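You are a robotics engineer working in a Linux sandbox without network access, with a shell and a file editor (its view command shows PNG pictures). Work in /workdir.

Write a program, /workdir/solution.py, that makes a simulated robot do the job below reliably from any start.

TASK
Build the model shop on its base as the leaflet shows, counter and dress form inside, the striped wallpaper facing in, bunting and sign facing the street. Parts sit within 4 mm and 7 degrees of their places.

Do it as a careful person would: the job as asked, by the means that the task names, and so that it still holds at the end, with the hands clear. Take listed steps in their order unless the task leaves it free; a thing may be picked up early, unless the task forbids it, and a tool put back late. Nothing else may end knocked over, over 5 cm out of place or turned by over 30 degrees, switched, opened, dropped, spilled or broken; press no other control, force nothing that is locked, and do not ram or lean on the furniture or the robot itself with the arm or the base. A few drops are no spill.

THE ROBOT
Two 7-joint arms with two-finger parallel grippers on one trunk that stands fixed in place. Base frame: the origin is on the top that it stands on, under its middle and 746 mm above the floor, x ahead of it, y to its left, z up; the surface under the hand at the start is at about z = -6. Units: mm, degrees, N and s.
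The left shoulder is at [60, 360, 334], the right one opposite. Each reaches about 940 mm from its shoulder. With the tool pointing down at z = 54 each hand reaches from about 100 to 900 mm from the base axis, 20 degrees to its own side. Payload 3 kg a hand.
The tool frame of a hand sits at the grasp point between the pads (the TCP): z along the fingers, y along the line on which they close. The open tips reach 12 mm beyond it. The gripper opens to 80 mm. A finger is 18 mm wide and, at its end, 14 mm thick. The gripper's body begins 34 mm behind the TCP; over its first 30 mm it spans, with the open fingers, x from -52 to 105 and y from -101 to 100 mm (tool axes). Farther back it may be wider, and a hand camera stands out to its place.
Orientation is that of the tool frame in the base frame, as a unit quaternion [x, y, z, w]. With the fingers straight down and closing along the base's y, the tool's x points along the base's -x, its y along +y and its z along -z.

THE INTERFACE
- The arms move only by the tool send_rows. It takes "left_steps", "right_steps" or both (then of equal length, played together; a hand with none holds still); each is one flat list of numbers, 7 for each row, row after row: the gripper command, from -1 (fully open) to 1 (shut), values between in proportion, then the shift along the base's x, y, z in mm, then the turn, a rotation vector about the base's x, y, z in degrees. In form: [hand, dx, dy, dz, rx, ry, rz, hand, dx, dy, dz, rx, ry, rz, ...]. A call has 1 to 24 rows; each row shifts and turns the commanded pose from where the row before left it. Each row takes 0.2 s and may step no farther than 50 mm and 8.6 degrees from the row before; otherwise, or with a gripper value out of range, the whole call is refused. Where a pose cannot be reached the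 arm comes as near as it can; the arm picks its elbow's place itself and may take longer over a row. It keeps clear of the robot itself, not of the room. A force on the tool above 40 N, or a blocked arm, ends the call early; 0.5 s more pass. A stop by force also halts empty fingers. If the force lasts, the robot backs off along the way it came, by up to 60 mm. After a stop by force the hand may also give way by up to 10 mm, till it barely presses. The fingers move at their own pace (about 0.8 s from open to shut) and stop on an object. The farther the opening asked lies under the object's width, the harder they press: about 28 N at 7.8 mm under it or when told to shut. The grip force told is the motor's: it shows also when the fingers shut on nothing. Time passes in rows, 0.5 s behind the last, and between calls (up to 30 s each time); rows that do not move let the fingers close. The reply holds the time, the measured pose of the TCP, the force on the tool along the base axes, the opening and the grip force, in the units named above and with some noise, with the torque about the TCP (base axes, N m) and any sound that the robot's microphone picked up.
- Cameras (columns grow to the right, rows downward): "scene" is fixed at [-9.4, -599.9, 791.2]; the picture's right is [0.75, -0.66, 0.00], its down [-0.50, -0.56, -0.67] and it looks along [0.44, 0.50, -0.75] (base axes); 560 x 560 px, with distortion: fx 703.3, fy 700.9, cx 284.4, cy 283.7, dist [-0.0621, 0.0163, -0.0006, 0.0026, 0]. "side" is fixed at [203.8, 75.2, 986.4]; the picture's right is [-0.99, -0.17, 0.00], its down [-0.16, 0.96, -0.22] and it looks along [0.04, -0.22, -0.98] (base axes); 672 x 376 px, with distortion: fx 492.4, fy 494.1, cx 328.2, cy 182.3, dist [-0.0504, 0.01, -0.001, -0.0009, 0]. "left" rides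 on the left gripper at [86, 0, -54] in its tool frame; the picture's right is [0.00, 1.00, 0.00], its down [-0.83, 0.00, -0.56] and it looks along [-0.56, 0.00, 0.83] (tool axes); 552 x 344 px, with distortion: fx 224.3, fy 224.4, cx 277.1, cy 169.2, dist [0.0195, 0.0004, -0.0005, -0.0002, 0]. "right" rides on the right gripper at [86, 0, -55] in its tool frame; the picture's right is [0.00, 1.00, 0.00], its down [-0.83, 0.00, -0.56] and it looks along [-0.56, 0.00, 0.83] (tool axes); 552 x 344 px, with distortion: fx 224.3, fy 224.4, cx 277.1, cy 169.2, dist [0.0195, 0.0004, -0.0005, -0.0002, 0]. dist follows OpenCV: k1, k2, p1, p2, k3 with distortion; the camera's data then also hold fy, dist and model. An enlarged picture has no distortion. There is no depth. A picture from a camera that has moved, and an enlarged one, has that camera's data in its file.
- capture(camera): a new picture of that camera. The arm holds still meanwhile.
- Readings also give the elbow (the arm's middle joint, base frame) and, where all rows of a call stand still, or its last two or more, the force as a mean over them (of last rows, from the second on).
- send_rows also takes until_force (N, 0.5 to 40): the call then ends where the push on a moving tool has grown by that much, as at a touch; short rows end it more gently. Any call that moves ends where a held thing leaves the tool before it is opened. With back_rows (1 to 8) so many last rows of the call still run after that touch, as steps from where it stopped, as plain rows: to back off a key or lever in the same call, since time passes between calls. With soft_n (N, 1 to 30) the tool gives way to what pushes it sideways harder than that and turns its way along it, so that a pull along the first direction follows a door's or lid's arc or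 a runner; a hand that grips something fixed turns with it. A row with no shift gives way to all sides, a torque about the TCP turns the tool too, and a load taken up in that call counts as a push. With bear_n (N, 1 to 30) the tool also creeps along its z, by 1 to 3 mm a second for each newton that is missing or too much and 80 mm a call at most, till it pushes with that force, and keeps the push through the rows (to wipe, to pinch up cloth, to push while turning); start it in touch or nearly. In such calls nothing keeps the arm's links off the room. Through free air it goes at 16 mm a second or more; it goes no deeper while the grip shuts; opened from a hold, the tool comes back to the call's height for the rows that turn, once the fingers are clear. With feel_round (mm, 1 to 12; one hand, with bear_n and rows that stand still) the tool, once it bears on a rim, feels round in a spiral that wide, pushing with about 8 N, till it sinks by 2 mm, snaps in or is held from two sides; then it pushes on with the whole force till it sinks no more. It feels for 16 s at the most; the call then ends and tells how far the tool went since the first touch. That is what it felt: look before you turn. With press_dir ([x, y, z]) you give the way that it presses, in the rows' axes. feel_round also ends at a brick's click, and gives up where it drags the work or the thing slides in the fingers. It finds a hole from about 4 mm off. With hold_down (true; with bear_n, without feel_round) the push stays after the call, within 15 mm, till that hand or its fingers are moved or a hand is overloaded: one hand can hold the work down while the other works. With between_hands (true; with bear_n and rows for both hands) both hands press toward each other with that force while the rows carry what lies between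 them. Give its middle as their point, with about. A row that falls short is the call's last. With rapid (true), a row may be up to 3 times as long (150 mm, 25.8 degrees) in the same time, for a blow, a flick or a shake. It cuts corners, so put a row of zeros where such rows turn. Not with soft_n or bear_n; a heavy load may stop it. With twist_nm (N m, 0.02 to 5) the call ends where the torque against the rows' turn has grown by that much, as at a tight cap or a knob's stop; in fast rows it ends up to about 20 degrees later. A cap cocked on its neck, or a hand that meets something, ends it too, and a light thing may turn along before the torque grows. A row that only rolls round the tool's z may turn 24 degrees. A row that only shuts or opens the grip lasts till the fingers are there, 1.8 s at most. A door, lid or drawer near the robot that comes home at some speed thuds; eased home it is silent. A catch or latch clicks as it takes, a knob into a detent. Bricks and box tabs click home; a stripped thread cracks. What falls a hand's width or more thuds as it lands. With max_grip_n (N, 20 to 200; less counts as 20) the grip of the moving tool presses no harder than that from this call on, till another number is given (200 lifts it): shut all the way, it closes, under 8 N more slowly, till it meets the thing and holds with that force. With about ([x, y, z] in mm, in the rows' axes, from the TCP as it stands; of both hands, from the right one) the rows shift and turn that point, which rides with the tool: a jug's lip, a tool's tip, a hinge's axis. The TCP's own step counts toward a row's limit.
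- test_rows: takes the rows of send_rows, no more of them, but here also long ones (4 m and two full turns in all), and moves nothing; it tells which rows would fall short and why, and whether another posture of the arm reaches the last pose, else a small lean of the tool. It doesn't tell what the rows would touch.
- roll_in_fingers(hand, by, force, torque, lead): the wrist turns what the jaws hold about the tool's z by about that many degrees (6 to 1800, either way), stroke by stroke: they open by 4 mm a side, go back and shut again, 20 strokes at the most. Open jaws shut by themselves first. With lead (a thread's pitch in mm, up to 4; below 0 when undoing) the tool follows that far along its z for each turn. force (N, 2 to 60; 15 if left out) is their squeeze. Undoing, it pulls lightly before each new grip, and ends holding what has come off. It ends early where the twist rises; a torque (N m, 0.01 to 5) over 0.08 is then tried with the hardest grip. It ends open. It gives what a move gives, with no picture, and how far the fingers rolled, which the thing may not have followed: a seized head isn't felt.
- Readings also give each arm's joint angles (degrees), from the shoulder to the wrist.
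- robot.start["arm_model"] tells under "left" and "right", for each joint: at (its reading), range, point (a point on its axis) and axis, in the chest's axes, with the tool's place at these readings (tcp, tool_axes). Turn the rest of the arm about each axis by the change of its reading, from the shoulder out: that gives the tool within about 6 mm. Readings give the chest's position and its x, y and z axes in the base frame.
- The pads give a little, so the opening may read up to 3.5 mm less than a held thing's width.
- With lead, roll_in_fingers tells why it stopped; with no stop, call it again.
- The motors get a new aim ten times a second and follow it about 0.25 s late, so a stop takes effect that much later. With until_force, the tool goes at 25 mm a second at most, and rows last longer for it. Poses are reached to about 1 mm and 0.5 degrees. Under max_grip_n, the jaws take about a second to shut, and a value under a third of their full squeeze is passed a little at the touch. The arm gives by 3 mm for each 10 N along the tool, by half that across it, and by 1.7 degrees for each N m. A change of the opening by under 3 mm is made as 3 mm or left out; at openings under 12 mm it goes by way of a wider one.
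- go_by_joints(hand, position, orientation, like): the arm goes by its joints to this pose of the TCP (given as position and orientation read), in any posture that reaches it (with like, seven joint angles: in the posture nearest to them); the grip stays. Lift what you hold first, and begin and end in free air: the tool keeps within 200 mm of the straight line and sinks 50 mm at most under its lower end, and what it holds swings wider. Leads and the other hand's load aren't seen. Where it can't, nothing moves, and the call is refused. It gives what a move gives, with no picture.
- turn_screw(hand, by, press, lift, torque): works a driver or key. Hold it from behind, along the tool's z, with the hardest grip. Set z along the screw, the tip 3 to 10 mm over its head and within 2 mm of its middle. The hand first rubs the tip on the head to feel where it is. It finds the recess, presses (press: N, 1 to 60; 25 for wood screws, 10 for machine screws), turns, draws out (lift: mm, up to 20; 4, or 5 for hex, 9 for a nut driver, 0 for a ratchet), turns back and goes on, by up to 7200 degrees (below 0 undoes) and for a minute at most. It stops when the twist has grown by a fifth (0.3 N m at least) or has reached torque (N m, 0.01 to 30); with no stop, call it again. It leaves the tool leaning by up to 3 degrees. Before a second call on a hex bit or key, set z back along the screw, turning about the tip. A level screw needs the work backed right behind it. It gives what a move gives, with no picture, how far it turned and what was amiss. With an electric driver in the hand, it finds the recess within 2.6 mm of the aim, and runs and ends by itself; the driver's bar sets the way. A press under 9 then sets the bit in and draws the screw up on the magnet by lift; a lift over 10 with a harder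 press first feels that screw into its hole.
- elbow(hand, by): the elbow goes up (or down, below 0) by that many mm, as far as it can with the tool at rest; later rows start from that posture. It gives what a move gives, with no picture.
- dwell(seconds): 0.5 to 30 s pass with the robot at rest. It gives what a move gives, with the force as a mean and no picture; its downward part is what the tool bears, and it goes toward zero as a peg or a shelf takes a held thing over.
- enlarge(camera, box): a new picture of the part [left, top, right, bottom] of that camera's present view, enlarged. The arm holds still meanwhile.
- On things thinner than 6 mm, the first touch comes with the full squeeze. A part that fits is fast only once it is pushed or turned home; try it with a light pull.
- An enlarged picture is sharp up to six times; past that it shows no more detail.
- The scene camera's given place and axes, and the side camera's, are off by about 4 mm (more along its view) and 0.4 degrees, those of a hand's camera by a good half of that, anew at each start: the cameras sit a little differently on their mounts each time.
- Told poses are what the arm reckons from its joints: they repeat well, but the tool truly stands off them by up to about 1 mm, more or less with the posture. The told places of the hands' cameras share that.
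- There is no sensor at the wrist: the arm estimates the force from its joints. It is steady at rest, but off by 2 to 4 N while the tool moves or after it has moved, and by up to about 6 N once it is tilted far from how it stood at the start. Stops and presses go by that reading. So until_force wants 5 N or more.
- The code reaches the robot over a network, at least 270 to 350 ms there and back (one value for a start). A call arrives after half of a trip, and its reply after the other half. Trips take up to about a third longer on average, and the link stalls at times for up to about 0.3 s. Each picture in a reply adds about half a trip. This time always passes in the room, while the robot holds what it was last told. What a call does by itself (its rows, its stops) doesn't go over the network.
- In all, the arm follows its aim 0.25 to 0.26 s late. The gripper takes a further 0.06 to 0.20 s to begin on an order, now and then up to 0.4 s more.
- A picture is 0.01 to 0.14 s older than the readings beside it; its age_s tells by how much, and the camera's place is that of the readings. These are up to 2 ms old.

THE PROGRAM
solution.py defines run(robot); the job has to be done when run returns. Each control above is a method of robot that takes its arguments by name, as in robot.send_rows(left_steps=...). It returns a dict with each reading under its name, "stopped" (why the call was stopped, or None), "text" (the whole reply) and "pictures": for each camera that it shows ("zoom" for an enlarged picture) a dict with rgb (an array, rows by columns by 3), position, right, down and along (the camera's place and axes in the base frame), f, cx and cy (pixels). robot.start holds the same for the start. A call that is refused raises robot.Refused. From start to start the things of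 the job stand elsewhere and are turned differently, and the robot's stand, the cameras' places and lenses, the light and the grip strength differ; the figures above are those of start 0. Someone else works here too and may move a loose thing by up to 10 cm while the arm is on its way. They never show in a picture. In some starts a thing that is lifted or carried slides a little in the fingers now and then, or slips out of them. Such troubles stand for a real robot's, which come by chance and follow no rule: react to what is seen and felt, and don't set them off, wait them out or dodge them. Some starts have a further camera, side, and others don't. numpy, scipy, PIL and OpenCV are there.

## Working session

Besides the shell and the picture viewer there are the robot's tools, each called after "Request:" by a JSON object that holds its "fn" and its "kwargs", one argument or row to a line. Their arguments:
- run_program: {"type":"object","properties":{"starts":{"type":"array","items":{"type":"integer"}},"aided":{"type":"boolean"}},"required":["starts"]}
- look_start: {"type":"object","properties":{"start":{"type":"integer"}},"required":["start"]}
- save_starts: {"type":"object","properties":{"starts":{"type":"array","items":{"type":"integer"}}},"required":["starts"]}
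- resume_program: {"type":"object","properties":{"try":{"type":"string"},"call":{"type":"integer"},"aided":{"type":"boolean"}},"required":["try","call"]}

Start 0 reads:
time: 0.0
left_position: [583.6, 80.8, 316.2]
left_orientation: [0.0, 1.0, 0.0, 0.0]
left_contact_force: [0.0, 0.0, 0.0]
left_wrist_torque: [0.0, 0.0, 0.0]
left_width: 80.0
left_gripper_force: 0.0
left_joint angles: [21.1, 8.6, 7.3, 110.0, -1.2, 61.4, 28.9]
left_elbow: [176.0, 303.9, 634.1]
right_position: [445.9, -338.7, 332.8]
right_orientation: [0.0, 1.0, 0.0, -0.001]
right_contact_force: [0.0, 0.0, 0.0]
right_wrist_torque: [0.0, 0.0, 0.0]
right_width: 80.0
right_gripper_force: 0.0
right_joint angles: [1.0, -28.5, 2.0, 147.0, 1.1, 61.5, 2.3]
right_elbow: [-18.0, -359.0, 651.0]
chest position: [-0.0, -0.1, 333.9]
chest axes: [[1.0, 0.0001, 0.0], [-0.0001, 1.0, 0.0], [0.0, 0.0, 1.0]]
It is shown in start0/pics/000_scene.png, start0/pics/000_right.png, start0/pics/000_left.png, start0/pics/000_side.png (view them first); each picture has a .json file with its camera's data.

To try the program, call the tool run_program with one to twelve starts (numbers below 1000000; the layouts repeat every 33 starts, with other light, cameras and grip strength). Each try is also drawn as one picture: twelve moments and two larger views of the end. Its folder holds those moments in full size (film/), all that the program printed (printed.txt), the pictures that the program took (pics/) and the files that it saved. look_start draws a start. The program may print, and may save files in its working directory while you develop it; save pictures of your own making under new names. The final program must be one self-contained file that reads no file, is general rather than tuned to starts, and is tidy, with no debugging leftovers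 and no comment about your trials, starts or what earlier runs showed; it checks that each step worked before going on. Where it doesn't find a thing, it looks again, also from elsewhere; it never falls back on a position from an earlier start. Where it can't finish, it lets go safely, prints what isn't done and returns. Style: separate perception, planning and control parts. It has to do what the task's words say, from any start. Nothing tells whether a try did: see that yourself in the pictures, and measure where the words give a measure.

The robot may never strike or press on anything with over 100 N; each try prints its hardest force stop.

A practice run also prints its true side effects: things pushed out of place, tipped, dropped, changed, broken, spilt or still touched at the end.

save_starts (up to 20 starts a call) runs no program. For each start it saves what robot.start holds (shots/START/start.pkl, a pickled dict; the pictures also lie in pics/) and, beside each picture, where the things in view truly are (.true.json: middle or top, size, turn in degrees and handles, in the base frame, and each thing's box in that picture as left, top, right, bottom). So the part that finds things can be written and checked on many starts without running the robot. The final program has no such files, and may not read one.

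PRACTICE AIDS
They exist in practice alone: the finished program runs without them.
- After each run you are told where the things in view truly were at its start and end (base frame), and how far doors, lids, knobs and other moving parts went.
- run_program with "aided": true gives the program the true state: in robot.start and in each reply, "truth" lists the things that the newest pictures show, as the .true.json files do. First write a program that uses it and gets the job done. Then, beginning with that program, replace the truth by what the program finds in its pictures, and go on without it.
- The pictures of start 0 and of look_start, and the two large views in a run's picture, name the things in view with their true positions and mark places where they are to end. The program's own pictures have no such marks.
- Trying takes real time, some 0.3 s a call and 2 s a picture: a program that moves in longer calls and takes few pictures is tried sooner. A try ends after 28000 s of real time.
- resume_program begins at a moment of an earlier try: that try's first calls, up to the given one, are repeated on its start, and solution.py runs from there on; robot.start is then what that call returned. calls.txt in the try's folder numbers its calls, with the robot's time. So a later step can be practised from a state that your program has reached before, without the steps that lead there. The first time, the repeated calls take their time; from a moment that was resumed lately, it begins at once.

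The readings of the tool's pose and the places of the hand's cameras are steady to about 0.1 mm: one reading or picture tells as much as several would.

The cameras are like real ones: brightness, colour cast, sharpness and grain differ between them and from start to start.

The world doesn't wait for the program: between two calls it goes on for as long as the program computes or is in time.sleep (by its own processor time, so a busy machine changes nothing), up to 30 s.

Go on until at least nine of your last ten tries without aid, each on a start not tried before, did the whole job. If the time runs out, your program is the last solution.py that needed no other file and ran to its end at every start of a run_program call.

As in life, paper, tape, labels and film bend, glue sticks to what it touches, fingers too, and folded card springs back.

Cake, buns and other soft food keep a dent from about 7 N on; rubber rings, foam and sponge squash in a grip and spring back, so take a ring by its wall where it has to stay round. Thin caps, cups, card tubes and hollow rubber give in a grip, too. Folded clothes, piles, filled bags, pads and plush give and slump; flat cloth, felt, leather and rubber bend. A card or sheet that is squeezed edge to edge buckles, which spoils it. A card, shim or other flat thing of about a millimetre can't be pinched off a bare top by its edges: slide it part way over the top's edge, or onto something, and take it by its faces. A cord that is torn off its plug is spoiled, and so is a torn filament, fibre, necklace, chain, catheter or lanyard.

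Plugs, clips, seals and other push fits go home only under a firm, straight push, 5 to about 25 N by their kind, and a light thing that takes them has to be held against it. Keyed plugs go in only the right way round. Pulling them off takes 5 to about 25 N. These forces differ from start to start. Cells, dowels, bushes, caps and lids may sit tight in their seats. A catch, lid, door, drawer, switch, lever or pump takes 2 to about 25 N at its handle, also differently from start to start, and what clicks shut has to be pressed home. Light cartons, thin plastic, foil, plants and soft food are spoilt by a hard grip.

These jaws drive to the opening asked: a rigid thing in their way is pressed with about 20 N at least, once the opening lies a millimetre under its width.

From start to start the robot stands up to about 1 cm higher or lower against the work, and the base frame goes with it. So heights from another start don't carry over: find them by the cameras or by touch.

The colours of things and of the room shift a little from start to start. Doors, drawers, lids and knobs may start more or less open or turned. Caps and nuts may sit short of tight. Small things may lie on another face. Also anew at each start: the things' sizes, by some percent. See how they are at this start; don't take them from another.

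```bash
cd /workdir; ls -laR . | head -50; for f in start0/pics/*.json; do echo $f; cat $f; echo; done; nproc; free -g; python3 -V
```

```text
.:
total 16
drwxr-xr-x  4 agent agent 4096 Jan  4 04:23 .
drwxr-xr-x 22 root  root  4096 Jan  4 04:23 ..
drwxr-xr-x  2 agent agent 4096 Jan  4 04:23 pics
drwxr-xr-x  3 agent agent 4096 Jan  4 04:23 start0

./pics:
total 8
drwxr-xr-x 2 agent agent 4096 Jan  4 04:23 .
drwxr-xr-x 4 agent agent 4096 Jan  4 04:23 ..

./start0:
total 12
drwxr-xr-x 3 agent agent 4096 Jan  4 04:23 .
drwxr-xr-x 4 agent agent 4096 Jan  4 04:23 ..
drwxr-xr-x 2 agent agent 4096 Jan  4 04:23 pics

./start0/pics:
total 1404
drwxr-xr-x 2 agent agent   4096 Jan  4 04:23 .
drwxr-xr-x 3 agent agent   4096 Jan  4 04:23 ..
-rw-r--r-- 1 agent agent    268 Jan  1  1970 000_left.json
-rw-r--r-- 1 agent agent 323741 Jan  1  1970 000_left.png
-rw-r--r-- 1 agent agent    272 Jan  1  1970 000_right.json
-rw-r--r-- 1 agent agent 268681 Jan  1  1970 000_right.png
-rw-r--r-- 1 agent agent    273 Jan  1  1970 000_scene.json
-rw-r--r-- 1 agent agent 452506 Jan  1  1970 000_scene.png
-rw-r--r-- 1 agent agent    270 Jan  1  1970 000_side.json
-rw-r--r-- 1 agent agent 357393 Jan  1  1970 000_side.png
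start0/pics/000_left.json
{"position": [499.7, 82.0, 369.9], "right": [-0.0019, 1.0, -0.0001], "down": [0.8265, 0.0016, 0.563], "along": [0.563, 0.001, -0.8265], "f": 224.3, "cx": 277.1, "cy": 169.2, "fy": 224.4, "dist": [0.0195, 0.0004, -0.0005, -0.0002, 0], "model": "radial", "age_s": 0.036}
start0/pics/000_right.json
{"position": [360.2, -338.3, 387.5], "right": [-0.0012, 1.0, -0.0001], "down": [0.8277, 0.001, 0.5612], "along": [0.5612, 0.0006, -0.8277], "f": 224.3, "cx": 277.1, "cy": 169.2, "fy": 224.4, "dist": [0.0195, 0.0004, -0.0005, -0.0002, 0], "model": "radial", "age_s": 0.035}
start0/pics/000_scene.json
{"position": [-9.4, -599.9, 791.2], "right": [0.7469, -0.6649, 0.0], "down": [-0.4954, -0.5565, -0.667], "along": [0.4435, 0.4982, -0.7451], "f": 703.3, "cx": 284.4, "cy": 283.7, "fy": 700.9, "dist": [-0.0621, 0.0163, -0.0006, 0.0026, 0], "model": "radial", "age_s": 0.034}
start0/pics/000_side.json
{"position": [203.8, 75.2, 986.4], "right": [-0.986, -0.1666, 0.0], "down": [-0.1625, 0.9621, -0.219], "along": [0.0365, -0.2159, -0.9757], "f": 492.4, "cx": 328.2, "cy": 182.3, "fy": 494.1, "dist": [-0.0504, 0.01, -0.001, -0.0009, 0], "model": "radial", "age_s": 0.095}
2
               total        used        free      shared  buff/cache   available
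Mem:               3           0           3           0           0           3
Swap:              0           0           0
Python 3.13.15
```

View /workdir/start0/pics/000_scene.png

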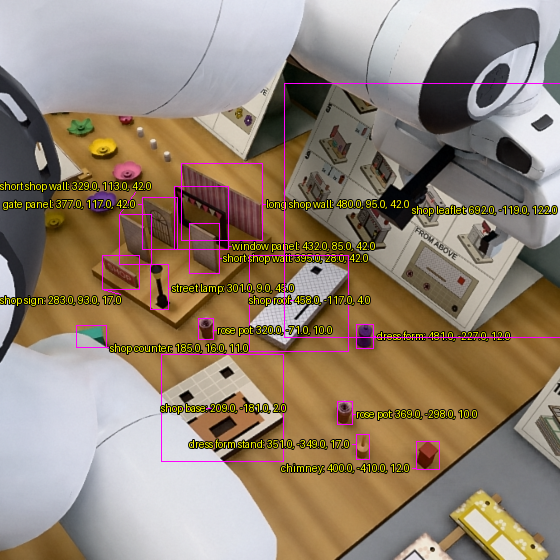

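View /workdir/start0/pics/000_right.png

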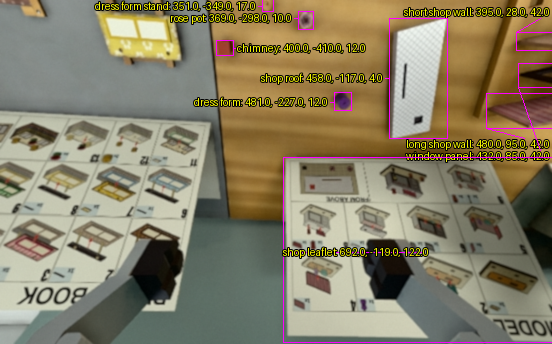

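View /workdir/start0/pics/000_left.png

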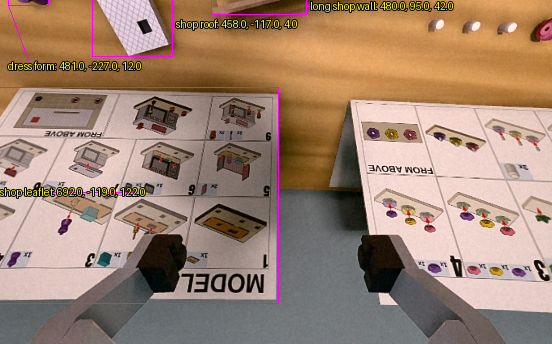

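View /workdir/start0/pics/000_side.png

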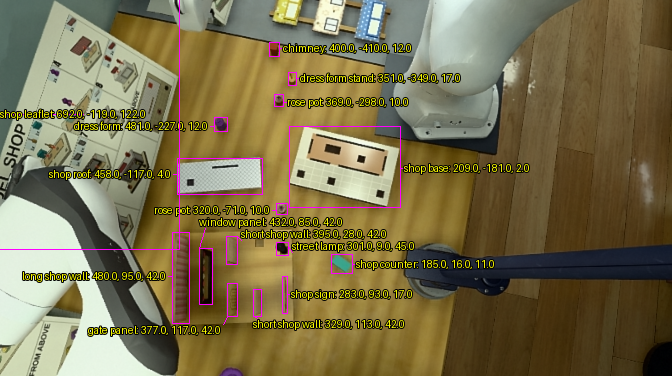

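Request:
{"fn": "save_starts", "kwargs": {
  "starts": [0,1,2,3,4,5,6,7,8,9,10,11,12,13,14,15,16,17,18,19]
}}

```text
shots/0: start.pkl, pics/000_scene.true.json, pics/000_right.true.json, pics/000_left.true.json, pics/000_side.true.json
shots/1: start.pkl, pics/000_scene.true.json, pics/000_right.true.json, pics/000_left.true.json, pics/000_side.true.json
shots/2: start.pkl, pics/000_scene.true.json, pics/000_right.true.json, pics/000_left.true.json, pics/000_side.true.json
shots/3: start.pkl, pics/000_scene.true.json, pics/000_right.true.json, pics/000_left.true.json, pics/000_side.true.json
shots/4: start.pkl, pics/000_scene.true.json, pics/000_right.true.json, pics/000_left.true.json, pics/000_side.true.json
shots/5: start.pkl, pics/000_scene.true.json, pics/000_right.true.json, pics/000_left.true.json, pics/000_side.true.json
shots/6: start.pkl, pics/000_scene.true.json, pics/000_right.true.json, pics/000_left.true.json, pics/000_side.true.json
shots/7: start.pkl, pics/000_scene.true.json, pics/000_right.true.json, pics/000_left.true.json, pics/000_side.true.json
shots/8: start.pkl, pics/000_scene.true.json, pics/000_right.true.json, pics/000_left.true.json, pics/000_side.true.json
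shots/9: start.pkl, pics/000_scene.true.json, pics/000_right.true.json, pics/000_left.true.json, pics/000_side.true.json
shots/10: start.pkl, pics/000_scene.true.json, pics/000_right.true.json, pics/000_left.true.json, pics/000_side.true.json
shots/11: start.pkl, pics/000_scene.true.json, pics/000_right.true.json, pics/000_left.true.json, pics/000_side.true.json
shots/12: start.pkl, pics/000_scene.true.json, pics/000_right.true.json, pics/000_left.true.json, pics/000_side.true.json
shots/13: start.pkl, pics/000_scene.true.json, pics/000_right.true.json, pics/000_left.true.json, pics/000_side.true.json
shots/14: start.pkl, pics/000_scene.true.json, pics/000_right.true.json, pics/000_left.true.json, pics/000_side.true.json
shots/15: start.pkl, pics/000_scene.true.json, pics/000_right.true.json, pics/000_left.true.json, pics/000_side.true.json
shots/16: start.pkl, pics/000_scene.true.json, pics/000_right.true.json, pics/000_left.true.json, pics/000_side.true.json
shots/17: start.pkl, pics/000_scene.true.json, pics/000_right.true.json, pics/000_left.true.json, pics/000_side.true.json
shots/18: start.pkl, pics/000_scene.true.json, pics/000_right.true.json, pics/000_left.true.json, pics/000_side.true.json
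shots/19: start.pkl, pics/000_scene.true.json, pics/000_right.true.json, pics/000_left.true.json, pics/000_side.true.json
```

```bash
cd /workdir; ls -R shots/0; cat shots/0/pics/000_scene.true.json; echo; python3 -c "
import pickle
d=pickle.load(open('shots/0/start.pkl','rb'))
for k,v in d.items():
    if k=='pictures':
        for c,p in v.items(): print(c,{a:(b if a!='rgb' else b.shape) for a,b in p.items()})
    else: print(k,v)
"
```

```text
shots/0:
pics
start.pkl

shots/0/pics:
000_left.json
000_left.png
000_left.true.json
000_right.json
000_right.png
000_right.true.json
000_scene.json
000_scene.png
000_scene.true.json
000_side.json
000_side.png
000_side.true.json
{"time_s": 0.0, "things": [{"name": "shop base", "centre": [209.0, -181.0, 2.0], "size": [203.0, 124.0, 15.0], "yaw": 176.0, "tilt": 0, "foot_top_z": [-6.0, 9.0], "box": [161, 354, 283, 461]}, {"name": "shop counter", "centre": [185.0, 16.0, 11.0], "size": [36.0, 19.0, 34.0], "yaw": -26.0, "tilt": 0, "foot_top_z": [-6.0, 28.0], "box": [76, 325, 106, 347]}, {"name": "dress form stand", "centre": [351.0, -349.0, 17.0], "size": [15.0, 15.0, 47.0], "yaw": -163.0, "tilt": 0, "foot_top_z": [-6.0, 41.0], "box": [356, 434, 369, 459]}, {"name": "dress form", "centre": [481.0, -227.0, 12.0], "size": [20.0, 20.0, 35.0], "yaw": 15.0, "tilt": 0, "foot_top_z": [-6.0, 29.0], "box": [356, 324, 373, 348]}, {"name": "long shop wall", "centre": [480.0, 95.0, 42.0], "size": [160.0, 4.0, 84.0], "yaw": -78.0, "tilt": 0, "foot_top_z": [0.0, 84.0], "box": [181, 163, 262, 240]}, {"name": "short shop wall", "centre": [329.0, 113.0, 42.0], "size": [47.0, 4.0, 84.0], "yaw": -78.0, "tilt": 0, "foot_top_z": [0.0, 84.0], "box": [119, 214, 151, 264]}, {"name": "short shop wall", "centre": [395.0, 28.0, 42.0], "size": [47.0, 4.0, 84.0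], "yaw": -78.0, "tilt": 0, "foot_top_z": [0.0, 84.0], "box": [189, 223, 219, 273]}, {"name": "gate panel", "centre": [377.0, 117.0, 42.0], "size": [58.0, 4.0, 84.0], "yaw": -78.0, "tilt": 0, "foot_top_z": [0.0, 84.0], "box": [142, 197, 177, 249]}, {"name": "window panel", "centre": [432.0, 85.0, 42.0], "size": [101.0, 4.0, 84.0], "yaw": -78.0, "tilt": 0, "foot_top_z": [0.0, 84.0], "box": [174, 186, 228, 249]}, {"name": "shop roof", "centre": [458.0, -117.0, 4.0], "size": [169.0, 62.0, 19.0], "yaw": 14.0, "tilt": 0, "foot_top_z": [-6.0, 13.0], "box": [249, 255, 348, 351]}, {"name": "shop sign", "centre": [283.0, 93.0, 17.0], "size": [68.0, 4.0, 35.0], "yaw": -78.0, "tilt": 0, "foot_top_z": [0.0, 35.0], "box": [102, 255, 139, 289]}, {"name": "chimney", "centre": [400.0, -410.0, 12.0], "size": [17.0, 17.0, 35.0], "yaw": 180.0, "tilt": 0, "foot_top_z": [-6.0, 29.0], "box": [416, 441, 439, 469]}, {"name": "rose pot", "centre": [320.0, -71.0, 10.0], "size": [20.0, 20.0, 33.0], "yaw": -118.0, "tilt": 0, "foot_top_z": [-6.0, 27.0], "box": [198, 318, 213, 339]}, {"name": "rose pot", "centre": [369.0, -298.0, 10.0], "size": [20.0, 20.0, 33.0], "yaw": -177.0, "tilt": 0, "foot_top_z": [-6.0, 27.0], "box": [337, 401, 352, 424]}, {"name": "street lamp", "centre": [301.0, 9.0, 45.0], "size": [18.0, 18.0, 91.0], "yaw": -78.0, "tilt": 0, "foot_top_z": [-1.0, 91.0], "box": [150, 264, 168, 309]}, {"name": "shop leaflet", "centre": [692.0, -119.0, 122.0], "size": [405.0, 185.0, 256.0], "yaw": -91.0, "tilt": 0, "foot_top_z": [-6.0, 250.0], "box": [284, 83, 574, 337]}]}
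stopped None
text time: 0.0
left_position: [583.6, 80.8, 316.2]
left_orientation: [0.0, 1.0, 0.0, 0.0]
left_contact_force: [0.0, 0.0, 0.0]
left_wrist_torque: [0.0, 0.0, 0.0]
left_width: 80.0
left_gripper_force: 0.0
left_joint angles: [21.1, 8.6, 7.3, 110.0, -1.2, 61.4, 28.9]
left_elbow: [176.0, 303.9, 634.1]
right_position: [445.9, -338.7, 332.8]
right_orientation: [0.0, 1.0, 0.0, -0.001]
right_contact_force: [0.0, 0.0, 0.0]
right_wrist_torque: [0.0, 0.0, 0.0]
right_width: 80.0
right_gripper_force: 0.0
right_joint angles: [1.0, -28.5, 2.0, 147.0, 1.1, 61.5, 2.3]
right_elbow: [-18.0, -359.0, 651.0]
chest position: [-0.0, -0.1, 333.9]
chest axes: [[1.0, 0.0001, 0.0], [-0.0001, 1.0, 0.0], [0.0, 0.0, 1.0]]
time 0.0
left_position [583.6, 80.8, 316.2]
left_orientation [0.0, 1.0, 0.0, 0.0]
left_contact_force [0.0, 0.0, 0.0]
left_wrist_torque [0.0, 0.0, 0.0]
left_width 80.0
left_gripper_force 0.0
left_joint angles [21.1, 8.6, 7.3, 110.0, -1.2, 61.4, 28.9]
left_elbow [176.0, 303.9, 634.1]
right_position [445.9, -338.7, 332.8]
right_orientation [0.0, 1.0, 0.0, -0.001]
right_contact_force [0.0, 0.0, 0.0]
right_wrist_torque [0.0, 0.0, 0.0]
right_width 80.0
right_gripper_force 0.0
right_joint angles [1.0, -28.5, 2.0, 147.0, 1.1, 61.5, 2.3]
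right_elbow [-18.0, -359.0, 651.0]
chest position [-0.0, -0.1, 333.9]
chest axes [[1.0, 0.0001, 0.0], [-0.0001, 1.0, 0.0], [0.0, 0.0, 1.0]]
scene {'position': array([  -9.4, -599.9,  791.2]), 'right': array([ 0.7469, -0.6649,  0.    ]), 'down': array([-0.4954, -0.5565, -0.667 ]), 'along': array([ 0.4435,  0.4982, -0.7451]), 'f': 703.3, 'cx': 284.4, 'cy': 283.7, 'fy': 700.9, 'dist': array([-0.0621,  0.0163, -0.0006,  0.0026,  0.    ]), 'model': 'radial', 'age_s': 0.034, 'rgb': (560, 560, 3)}
right {'position': array([ 360.2, -338.3,  387.5]), 'right': array([-1.2e-03,  1.0e+00, -1.0e-04]), 'down': array([0.8277, 0.001 , 0.5612]), 'along': array([ 5.612e-01,  6.000e-04, -8.277e-01]), 'f': 224.3, 'cx': 277.1, 'cy': 169.2, 'fy': 224.4, 'dist': array([ 0.0195,  0.0004, -0.0005, -0.0002,  0.    ]), 'model': 'radial', 'age_s': 0.035, 'rgb': (344, 552, 3)}
left {'position': array([499.7,  82. , 369.9]), 'right': array([-1.9e-03,  1.0e+00, -1.0e-04]), 'down': array([0.8265, 0.0016, 0.563 ]), 'along': array([ 0.563 ,  0.001 , -0.8265]), 'f': 224.3, 'cx': 277.1, 'cy': 169.2, 'fy': 224.4, 'dist': array([ 0.0195,  0.0004, -0.0005, -0.0002,  0.    ]), 'model': 'radial', 'age_s': 0.036, 'rgb': (344, 552, 3)}
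side {'position': array([203.8,  75.2, 986.4]), 'right': array([-0.986 , -0.1666,  0.    ]), 'down': array([-0.1625,  0.9621, -0.219 ]), 'along': array([ 0.0365, -0.2159, -0.9757]), 'f': 492.4, 'cx': 328.2, 'cy': 182.3, 'fy': 494.1, 'dist': array([-0.0504,  0.01  , -0.001 , -0.0009,  0.    ]), 'model': 'radial', 'age_s': 0.095, 'rgb': (376, 672, 3)}
arm_model {'left': {'at': [21.11, 8.6, 7.31, 110.02, -1.25, 61.42, 28.93], 'range': [[-164.0, 164.0], [-99.0, 99.0], [-164.0, 164.0], [6.0, 174.0], [-164.0, 164.0], [-33.0, 179.0], [-209.0, 119.0]], 'point': [[60.0, 360.0, 0.0], [60.0, 360.0, 0.0], [104.1, 343.0, 312.5], [175.8, 304.1, 300.2], [506.4, 123.4, 189.2], [506.4, 123.4, 189.2], [583.5, 80.8, 82.3]], 'axis': [[0.0, 0.0, -1.0], [0.3601, 0.9329, 0.0], [-0.1395, 0.0538, -0.9888], [0.4745, 0.8801, -0.019], [-0.7689, 0.4249, 0.4778], [0.4837, 0.8752, 0.0001], [-0.0006, 0.0002, 1.0]], 'slides': [False, False, False, False, False, False, False], 'tcp': [583.5, 80.8, -17.7], 'tool_axes': [[-1.0, 0.0, -0.0006], [0.0, 1.0, -0.0002], [0.0006, -0.0002, -1.0]]}, 'right': {'at': [1.01, -28.45, 2.0, 147.01, 1.08, 61.54, 2.29], 'range': [[-164.0, 164.0], [-99.0, 99.0], [-164.0, 164.0], [6.0, 174.0], [-164.0, 164.0], [-33.0, 179.0], [-209.0, 119.0]], 'point': [[60.0, -360.0, 0.0], [60.0, -360.0, 0.0], [-90.5, -362.7, 277.9], [-18.1, -358.5, 317.1], [358.2, -342.2, 205.9], [358.2, -342.2, 205.9], [446.0, -338.7, 98.8]], 'axis': [[0.0, 0.0, 1.0], [-0.0177, 0.9998, 0.0], [-0.4763, -0.0084, 0.8792], [-0.0483, 0.9987, -0.0166], [0.8776, 0.0345, -0.4782], [-0.0393, 0.9992, -0.0001], [-0.002, -0.0001, -1.0]], 'slides': [False, False, False, False, False, False, False], 'tcp': [445.8, -338.7, -1.2], 'tool_axes': [[-1.0, 0.0006, 0.002], [0.0006, 1.0, -0.0001], [-0.002, -0.0001, -1.0]]}}
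```

Request:
{"fn": "save_starts", "kwargs": {
  "starts": [20,21,22,23,24,25,26,27,28,29,30,31,32]
}}

```text
shots/20: start.pkl, pics/000_scene.true.json, pics/000_right.true.json, pics/000_left.true.json, pics/000_side.true.json
shots/21: start.pkl, pics/000_scene.true.json, pics/000_right.true.json, pics/000_left.true.json, pics/000_side.true.json
shots/22: start.pkl, pics/000_scene.true.json, pics/000_right.true.json, pics/000_left.true.json, pics/000_side.true.json
shots/23: start.pkl, pics/000_scene.true.json, pics/000_right.true.json, pics/000_left.true.json, pics/000_side.true.json
shots/24: start.pkl, pics/000_scene.true.json, pics/000_right.true.json, pics/000_left.true.json, pics/000_side.true.json
shots/25: start.pkl, pics/000_scene.true.json, pics/000_right.true.json, pics/000_left.true.json, pics/000_side.true.json
shots/26: start.pkl, pics/000_scene.true.json, pics/000_right.true.json, pics/000_left.true.json, pics/000_side.true.json
shots/27: start.pkl, pics/000_scene.true.json, pics/000_right.true.json, pics/000_left.true.json, pics/000_side.true.json
shots/28: start.pkl, pics/000_scene.true.json, pics/000_right.true.json, pics/000_left.true.json, pics/000_side.true.json
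shots/29: start.pkl, pics/000_scene.true.json, pics/000_right.true.json, pics/000_left.true.json, pics/000_side.true.json
shots/30: start.pkl, pics/000_scene.true.json, pics/000_right.true.json, pics/000_left.true.json, pics/000_side.true.json
shots/31: start.pkl, pics/000_scene.true.json, pics/000_right.true.json, pics/000_left.true.json, pics/000_side.true.json
shots/32: start.pkl, pics/000_scene.true.json, pics/000_right.true.json, pics/000_left.true.json, pics/000_side.true.json
```

```bash
cd /workdir; mkdir -p dev tmp; cat > dev/truths.py <<'E'
import json,glob,pickle,numpy as np
def truth(s):
    T={}
    for c in ['scene','side','left','right']:
        try: d=json.load(open(f'/workdir/shots/{s}/pics/000_{c}.true.json'))
        except Exception: continue
        for t in d['things']:
            T[(t['name'],tuple(t['centre']))]=t
    return list(T.values())
if __name__=='__main__':
    for s in range(33):
        d=pickle.load(open(f'/workdir/shots/{s}/start.pkl','rb'))
        print('---',s,list(d['pictures']),d['left_position'],d['right_position'],d['pictures']['scene']['position'],d['pictures'].get('side',{}).get('position'))
        if s<6:
          for t in truth(s): print('   ',t['name'],t['centre'],t['size'],t['yaw'],t['tilt'],t['foot_top_z'],{k:v for k,v in t.items() if k not in('name','centre','size','yaw','tilt','foot_top_z','box')})
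E
python3 dev/truths.py
```

```text
--- 0 ['scene', 'right', 'left', 'side'] [583.6, 80.8, 316.2] [445.9, -338.7, 332.8] [  -9.4 -599.9  791.2] [203.8  75.2 986.4]
    shop base [209.0, -181.0, 2.0] [203.0, 124.0, 15.0] 176.0 0 [-6.0, 9.0] {}
    shop counter [185.0, 16.0, 11.0] [36.0, 19.0, 34.0] -26.0 0 [-6.0, 28.0] {}
    dress form stand [351.0, -349.0, 17.0] [15.0, 15.0, 47.0] -163.0 0 [-6.0, 41.0] {}
    dress form [481.0, -227.0, 12.0] [20.0, 20.0, 35.0] 15.0 0 [-6.0, 29.0] {}
    long shop wall [480.0, 95.0, 42.0] [160.0, 4.0, 84.0] -78.0 0 [0.0, 84.0] {}
    short shop wall [329.0, 113.0, 42.0] [47.0, 4.0, 84.0] -78.0 0 [0.0, 84.0] {}
    short shop wall [395.0, 28.0, 42.0] [47.0, 4.0, 84.0] -78.0 0 [0.0, 84.0] {}
    gate panel [377.0, 117.0, 42.0] [58.0, 4.0, 84.0] -78.0 0 [0.0, 84.0] {}
    window panel [432.0, 85.0, 42.0] [101.0, 4.0, 84.0] -78.0 0 [0.0, 84.0] {}
    shop roof [458.0, -117.0, 4.0] [169.0, 62.0, 19.0] 14.0 0 [-6.0, 13.0] {}
    shop sign [283.0, 93.0, 17.0] [68.0, 4.0, 35.0] -78.0 0 [0.0, 35.0] {}
    chimney [400.0, -410.0, 12.0] [17.0, 17.0, 35.0] 180.0 0 [-6.0, 29.0] {}
    rose pot [320.0, -71.0, 10.0] [20.0, 20.0, 33.0] -118.0 0 [-6.0, 27.0] {}
    rose pot [369.0, -298.0, 10.0] [20.0, 20.0, 33.0] -177.0 0 [-6.0, 27.0] {}
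    street lamp [301.0, 9.0, 45.0] [18.0, 18.0, 91.0] -78.0 0 [-1.0, 91.0] {}
    shop leaflet [692.0, -119.0, 122.0] [405.0, 185.0, 256.0] -91.0 0 [-6.0, 250.0] {}
--- 1 ['scene', 'right', 'left', 'side'] [535.8, -75.5, 257.3] [69.1, -779.8, 342.7] [ 494.6 -905.9  927.3] [ 18.8 387.7 667.7]
    shop base [267.0, -363.0, 3.0] [179.0, 109.0, 13.0] -80.0 0 [-3.0, 10.0] {}
    shop counter [275.0, -586.0, 11.0] [32.0, 17.0, 30.0] -174.0 0 [-3.0, 26.0] {}
    dress form stand [530.0, -143.0, 17.0] [13.0, 13.0, 41.0] 101.0 0 [-3.0, 38.0] {}
    dress form [58.0, -593.0, 12.0] [18.0, 18.0, 31.0] 22.0 0 [-3.0, 28.0] {}
    long shop wall [325.0, -159.0, 39.0] [141.0, 4.0, 74.0] -109.0 0 [2.0, 76.0] {}
    short shop wall [218.0, -78.0, 39.0] [41.0, 4.0, 74.0] -109.0 0 [2.0, 76.0] {}
    short shop wall [231.0, -172.0, 39.0] [41.0, 4.0, 74.0] -109.0 0 [2.0, 76.0] {}
    gate panel [256.0, -96.0, 39.0] [51.0, 4.0, 74.0] -109.0 0 [2.0, 76.0] {}
    window panel [285.0, -146.0, 39.0] [89.0, 4.0, 74.0] -109.0 0 [2.0, 76.0] {}
    shop roof [444.0, -457.0, 5.0] [149.0, 55.0, 17.0] -106.0 0 [-3.0, 13.0] {}
    shop sign [175.0, -74.0, 17.0] [60.0, 4.0, 31.0] -109.0 0 [2.0, 32.0] {}
    chimney [62.0, -540.0, 12.0] [15.0, 15.0, 31.0] 158.0 0 [-3.0, 27.0] {}
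    rose pot [242.0, -524.0, 11.0] [18.0, 18.0, 29.0] -89.0 0 [-3.0, 25.0] {}
    rose pot [185.0, -532.0, 11.0] [18.0, 18.0, 29.0] -172.0 0 [-3.0, 25.0] {}
    street lamp [151.0, -145.0, 42.0] [16.0, 16.0, 81.0] -109.0 0 [1.0, 82.0] {}
    pearl stud [459.0, 69.0, 6.0] [13.0, 13.0, 18.0] 87.0 0 [-3.0, 15.0] {}
--- 2 ['scene', 'right', 'left', 'side'] [642.7, -80.7, 268.9] [424.2, -530.4, 336.8] [483.6 512.  655.5] [   3.5 -598.7  847.4]
    shop base [239.0, -171.0, -3.0] [192.0, 117.0, 14.0] -89.0 0 [-10.0, 4.0] {}
    shop counter [273.0, -352.0, 6.0] [34.0, 18.0, 32.0] 84.0 0 [-10.0, 22.0] {}
    dress form stand [115.0, 77.0, 12.0] [14.0, 14.0, 44.0] 34.0 0 [-10.0, 34.0] {}
    dress form [326.0, -179.0, 7.0] [19.0, 19.0, 33.0] -95.0 0 [-10.0, 24.0] {}
    long shop wall [402.0, 67.0, 35.0] [151.0, 4.0, 79.0] -106.0 0 [-4.0, 75.0] {}
    short shop wall [283.0, 147.0, 35.0] [44.0, 4.0, 79.0] -106.0 0 [-4.0, 75.0] {}
    short shop wall [302.0, 48.0, 35.0] [44.0, 4.0, 79.0] -106.0 0 [-4.0, 75.0] {}
    gate panel [325.0, 130.0, 35.0] [55.0, 4.0, 79.0] -106.0 0 [-4.0, 75.0] {}
    window panel [358.0, 79.0, 35.0] [95.0, 4.0, 79.0] -106.0 0 [-4.0, 75.0] {}
    shop roof [416.0, -298.0, -1.0] [160.0, 59.0, 18.0] 125.0 0 [-10.0, 8.0] {}
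    shop sign [236.0, 150.0, 12.0] [65.0, 4.0, 33.0] -106.0 0 [-4.0, 29.0] {}
    chimney [92.0, -182.0, 7.0] [16.0, 16.0, 33.0] 1.0 0 [-10.0, 23.0] {}
    rose pot [466.0, -155.0, 6.0] [19.0, 19.0, 31.0] -166.0 0 [-10.0, 21.0] {}
    rose pot [193.0, -374.0, 6.0] [19.0, 19.0, 31.0] 46.0 0 [-10.0, 21.0] {}
    street lamp [214.0, 72.0, 38.0] [17.0, 17.0, 86.0] -106.0 0 [-5.0, 82.0] {}
    shop leaflet [618.0, -216.0, 122.0] [418.0, 192.0, 264.0] -91.0 0 [-10.0, 255.0] {}
--- 3 ['scene', 'right', 'left', 'side'] [573.1, -48.5, 303.1] [333.1, -471.2, 274.7] [462.2 479.3 629.5] [ 185.2 -103.   974. ]
    shop base [289.0, -184.0, 2.0] [193.0, 118.0, 14.0] -91.0 0 [-5.0, 9.0] {}
    shop counter [176.0, -349.0, 11.0] [35.0, 18.0, 32.0] -24.0 0 [-5.0, 27.0] {}
    dress form stand [528.0, -115.0, 17.0] [14.0, 14.0, 44.0] -101.0 0 [-5.0, 39.0] {}
    dress form [329.0, -354.0, 12.0] [19.0, 19.0, 34.0] 114.0 0 [-5.0, 29.0] {}
    long shop wall [411.0, 41.0, 40.0] [153.0, 4.0, 80.0] -92.0 0 [1.0, 80.0] {}
    short shop wall [275.0, 90.0, 40.0] [45.0, 4.0, 80.0] -92.0 0 [1.0, 80.0] {}
    short shop wall [318.0, -3.0, 40.0] [45.0, 4.0, 80.0] -92.0 0 [1.0, 80.0] {}
    gate panel [321.0, 84.0, 40.0] [55.0, 4.0, 80.0] -92.0 0 [1.0, 80.0] {}
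    window panel [365.0, 42.0, 40.0] [96.0, 4.0, 80.0] -92.0 0 [1.0, 80.0] {}
    shop roof [510.0, -276.0, 4.0] [161.0, 59.0, 18.0] 100.0 0 [-5.0, 13.0] {}
    shop sign [229.0, 81.0, 17.0] [65.0, 4.0, 33.0] -92.0 0 [1.0, 34.0] {}
    chimney [415.0, -179.0, 11.0] [16.0, 16.0, 33.0] -135.0 0 [-5.0, 28.0] {}
    rose pot [404.0, -336.0, 10.0] [19.0, 19.0, 31.0] -53.0 0 [-5.0, 26.0] {}
    rose pot [474.0, -115.0, 10.0] [19.0, 19.0, 31.0] 63.0 0 [-5.0, 26.0] {}
    street lamp [227.0, 0.0, 44.0] [17.0, 17.0, 87.0] -92.0 0 [0.0, 87.0] {}
    book cover [345.0, -562.0, 9.0] [110.0, 58.0, 8.0] -87.0 0 [5.0, 13.0] {}
--- 4 ['scene', 'right', 'left', 'side'] [551.5, -3.6, 319.4] [424.5, -477.6, 289.6] [-119.9  369.2  783.6] [ 143.9 -229.3 1037. ]
    shop base [155.0, -94.0, -1.0] [206.0, 126.0, 15.0] 171.0 0 [-8.0, 7.0] {}
    shop counter [339.0, -101.0, 9.0] [37.0, 19.0, 34.0] 146.0 0 [-8.0, 26.0] {}
    dress form stand [109.0, -191.0, 15.0] [15.0, 15.0, 47.0] 134.0 0 [-8.0, 39.0] {}
    dress form [436.0, -346.0, 10.0] [21.0, 21.0, 36.0] -138.0 0 [-8.0, 28.0] {}
    long shop wall [493.0, 55.0, 40.0] [162.0, 4.0, 85.0] -93.0 0 [-2.0, 83.0] {}
    short shop wall [349.0, 110.0, 40.0] [48.0, 4.0, 85.0] -93.0 0 [-2.0, 83.0] {}
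    short shop wall [393.0, 10.0, 40.0] [48.0, 4.0, 85.0] -93.0 0 [-2.0, 83.0] {}
    gate panel [397.0, 102.0, 40.0] [58.0, 4.0, 85.0] -93.0 0 [-2.0, 83.0] {}
    window panel [444.0, 57.0, 40.0] [102.0, 4.0, 85.0] -93.0 0 [-2.0, 83.0] {}
    shop roof [463.0, -164.0, 2.0] [171.0, 63.0, 19.0] 141.0 0 [-8.0, 11.0] {}
    shop sign [300.0, 101.0, 15.0] [69.0, 4.0, 35.0] -93.0 0 [-2.0, 33.0] {}
    chimney [294.0, -185.0, 9.0] [17.0, 17.0, 35.0] -78.0 0 [-8.0, 27.0] {}
    rose pot [254.0, -321.0, 8.0] [21.0, 21.0, 33.0] -68.0 0 [-8.0, 25.0] {}
    rose pot [251.0, -255.0, 8.0] [21.0, 21.0, 33.0] 41.0 0 [-8.0, 25.0] {}
    street lamp [296.0, 15.0, 44.0] [18.0, 18.0, 93.0] -93.0 0 [-3.0, 90.0] {}
    book page [336.0, -558.0, 6.0] [109.0, 58.0, 7.0] -97.0 0 [3.0, 9.0] {}
--- 5 ['scene', 'right', 'left', 'side'] [553.0, -86.5, 333.8] [402.0, -520.8, 319.8] [-85.4 325.4 798.3] [  55.8 -246.1 1014.7]
    shop base [162.0, -187.0, 1.0] [181.0, 110.0, 13.0] -33.0 0 [-5.0, 8.0] {}
    shop counter [283.0, -472.0, 10.0] [32.0, 17.0, 30.0] 9.0 0 [-5.0, 25.0] {}
    dress form stand [365.0, -284.0, 15.0] [13.0, 13.0, 41.0] 15.0 0 [-5.0, 36.0] {}
    dress form [267.0, -363.0, 10.0] [18.0, 18.0, 31.0] -152.0 0 [-5.0, 26.0] {}
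    long shop wall [323.0, 19.0, 37.0] [143.0, 4.0, 75.0] -124.0 0 [0.0, 75.0] {}
    short shop wall [241.0, 126.0, 37.0] [42.0, 4.0, 75.0] -124.0 0 [0.0, 75.0] {}
    short shop wall [228.0, 31.0, 37.0] [42.0, 4.0, 75.0] -124.0 0 [0.0, 75.0] {}
    gate panel [273.0, 98.0, 37.0] [51.0, 4.0, 75.0] -124.0 0 [0.0, 75.0] {}
    window panel [288.0, 43.0, 37.0] [89.0, 4.0, 75.0] -124.0 0 [0.0, 75.0] {}
    shop roof [364.0, -155.0, 3.0] [150.0, 55.0, 17.0] -97.0 0 [-5.0, 12.0] {}
    shop sign [200.0, 143.0, 15.0] [61.0, 4.0, 31.0] -124.0 0 [0.0, 31.0] {}
    chimney [311.0, -393.0, 10.0] [15.0, 15.0, 31.0] -81.0 0 [-5.0, 26.0] {}
    rose pot [451.0, -198.0, 9.0] [18.0, 18.0, 29.0] 103.0 0 [-5.0, 24.0] {}
    rose pot [430.0, -56.0, 9.0] [18.0, 18.0, 29.0] 30.0 0 [-5.0, 24.0] {}
    street lamp [157.0, 79.0, 40.0] [16.0, 16.0, 81.0] -124.0 0 [-1.0, 81.0] {}
    shop leaflet [579.0, -205.0, 123.0] [406.0, 186.0, 256.0] -91.0 0 [-5.0, 251.0] {}
--- 6 ['scene', 'right', 'left', 'side'] [553.6, -86.0, 340.5] [436.3, -510.7, 331.8] [  29.6 -934.2  780.9] [ 202.  -158.3 1081.3]
--- 7 ['scene', 'right', 'left', 'side'] [634.9, -9.4, 321.8] [396.8, -498.8, 244.3] [-55.9 332.1 712.7] [  40.9  119.5 1282.7]
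--- 8 ['scene', 'right', 'left', 'side'] [552.2, -91.9, 324.8] [366.8, -562.5, 319.0] [-47.5 235.2 776.9] [ 365.3 -312.8  990.1]
--- 9 ['scene', 'right', 'left', 'side'] [667.5, -13.3, 259.0] [360.8, -453.9, 328.8] [ 185.3 -994.9  588.7] [ 386.1 -166.8 1028.7]
--- 10 ['scene', 'right', 'left', 'side'] [583.7, -69.1, 341.4] [391.7, -443.7, 239.0] [-169.4  362.  1042.7] [ 203.1 -557.6 1316.4]
--- 11 ['scene', 'right', 'left', 'side'] [547.5, -99.6, 324.1] [431.2, -499.5, 289.0] [-68.7 135.2 832.7] [ 472.9 -386.   953.1]
--- 12 ['scene', 'right', 'left', 'side'] [554.0, -78.5, 336.7] [394.5, -513.7, 301.2] [-10.  271.7 767.9] [ 177.6 -250.2 1006.4]
--- 13 ['scene', 'right', 'left', 'side'] [549.4, 47.8, 332.1] [464.5, -467.9, 342.6] [-90.6 270.2 910.6] [ 124.9 -319.3 1038.8]
--- 14 ['scene', 'right', 'left', 'side'] [527.2, -75.8, 310.5] [459.0, -495.8, 265.7] [ 150.8 -904.9  603.9] [ 125.5 -142.4  969.5]
--- 15 ['scene', 'right', 'left', 'side'] [552.2, 1.0, 252.9] [449.2, -499.9, 254.7] [617.1 472.  755.7] [  23.2 -140.4 1023.9]
--- 16 ['scene', 'right', 'left', 'side'] [599.8, -44.8, 335.0] [390.1, -547.5, 323.2] [-200.2  148.6  721.8] [  61.4 -101.5 1341.9]
--- 17 ['scene', 'right', 'left', 'side'] [521.0, -49.2, 253.9] [403.5, -545.5, 281.0] [-106.9  354.2  704.6] [  53.4   36.6 1351.2]
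--- 18 ['scene', 'right', 'left', 'side'] [635.9, 11.3, 340.2] [482.1, -476.7, 331.7] [  77.8 -888.4  590.5] [  34.7 -254.9 1002.9]
--- 19 ['scene', 'right', 'left', 'side'] [552.1, -107.1, 333.2] [391.9, -523.3, 271.4] [ 133.6 -941.   750.1] [  -31.2 -1455.8   460.1]
--- 20 ['scene', 'right', 'left', 'side'] [575.4, 9.2, 240.1] [458.7, -517.6, 245.3] [ 712.9 -534.3  816.2] [ 85.3 -29.  990.4]
--- 21 ['scene', 'right', 'left', 'side'] [606.0, -34.5, 333.8] [486.6, -462.9, 264.5] [  43.1 -762.4  596.5] [144.1 -28.7 952.7]
--- 22 ['scene', 'right', 'left', 'side'] [597.2, 19.5, 263.3] [442.0, -505.5, 343.0] [ 151.5 -880.8  585.6] [ 242.6 -224.8 1016.5]
--- 23 ['scene', 'right', 'left', 'side'] [536.3, 12.7, 290.3] [502.0, -461.5, 314.1] [ 227.3 -879.4  684.8] [  8.9 -76.8 993.5]
--- 24 ['scene', 'right', 'left', 'side'] [580.9, -32.0, 239.6] [349.0, -515.0, 294.9] [-51.7 298.9 728.5] [ 277.5 -159.2 1008.5]
--- 25 ['scene', 'right', 'left', 'side'] [526.5, -97.2, 279.7] [393.8, -480.0, 258.3] [-228.7  241.1  777.1] [ -73.8 -210.7 1352.1]
--- 26 ['scene', 'right', 'left', 'side'] [628.5, -107.5, 238.4] [435.3, -546.6, 343.4] [593.8 536.8 598.2] [ 125.9   -4.3 1034.6]
--- 27 ['scene', 'right', 'left', 'side'] [616.4, -23.3, 340.0] [398.4, -499.6, 282.3] [527.9 439.4 687.6] [ 176.2 -118.8  979.7]
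--- 28 ['scene', 'right', 'left', 'side'] [534.2, -88.0, 244.3] [378.1, -577.4, 291.8] [-38.7 249.7 746. ] [-104.3  -38.7 1277. ]
--- 29 ['scene', 'right', 'left', 'side'] [558.4, -51.5, 323.4] [485.0, -499.7, 271.5] [-33.7 206.8 832.6] [ 370.8 -227.5 1003.1]
--- 30 ['scene', 'right', 'left', 'side'] [555.6, 3.9, 250.5] [488.0, -466.1, 324.3] [  98.  -795.2  754.2] [ -59.9 -195.8 1011.5]
--- 31 ['scene', 'right', 'left', 'side'] [559.1, -97.7, 277.1] [415.5, -528.4, 281.5] [-55.9 337.7 797.7] [ 134.8 -304.1 1019.3]
--- 32 ['scene', 'right', 'left', 'side'] [552.7, -108.9, 344.7] [421.3, -516.3, 344.7] [ 173.1 -709.   840.3] [  81.2  -93.6 1021.8]
```

```bash
cd /workdir; python3 -c "
from PIL import Image
import glob
ims=[Image.open(f'shots/{s}/pics/000_scene.png') for s in range(12)]
W=Image.new('RGB',(560*4,560*3))
for i,im in enumerate(ims): W.paste(im,((i%4)*560,(i//4)*560))
W.save('tmp/m.png')
"
```

```text
(no output)
```

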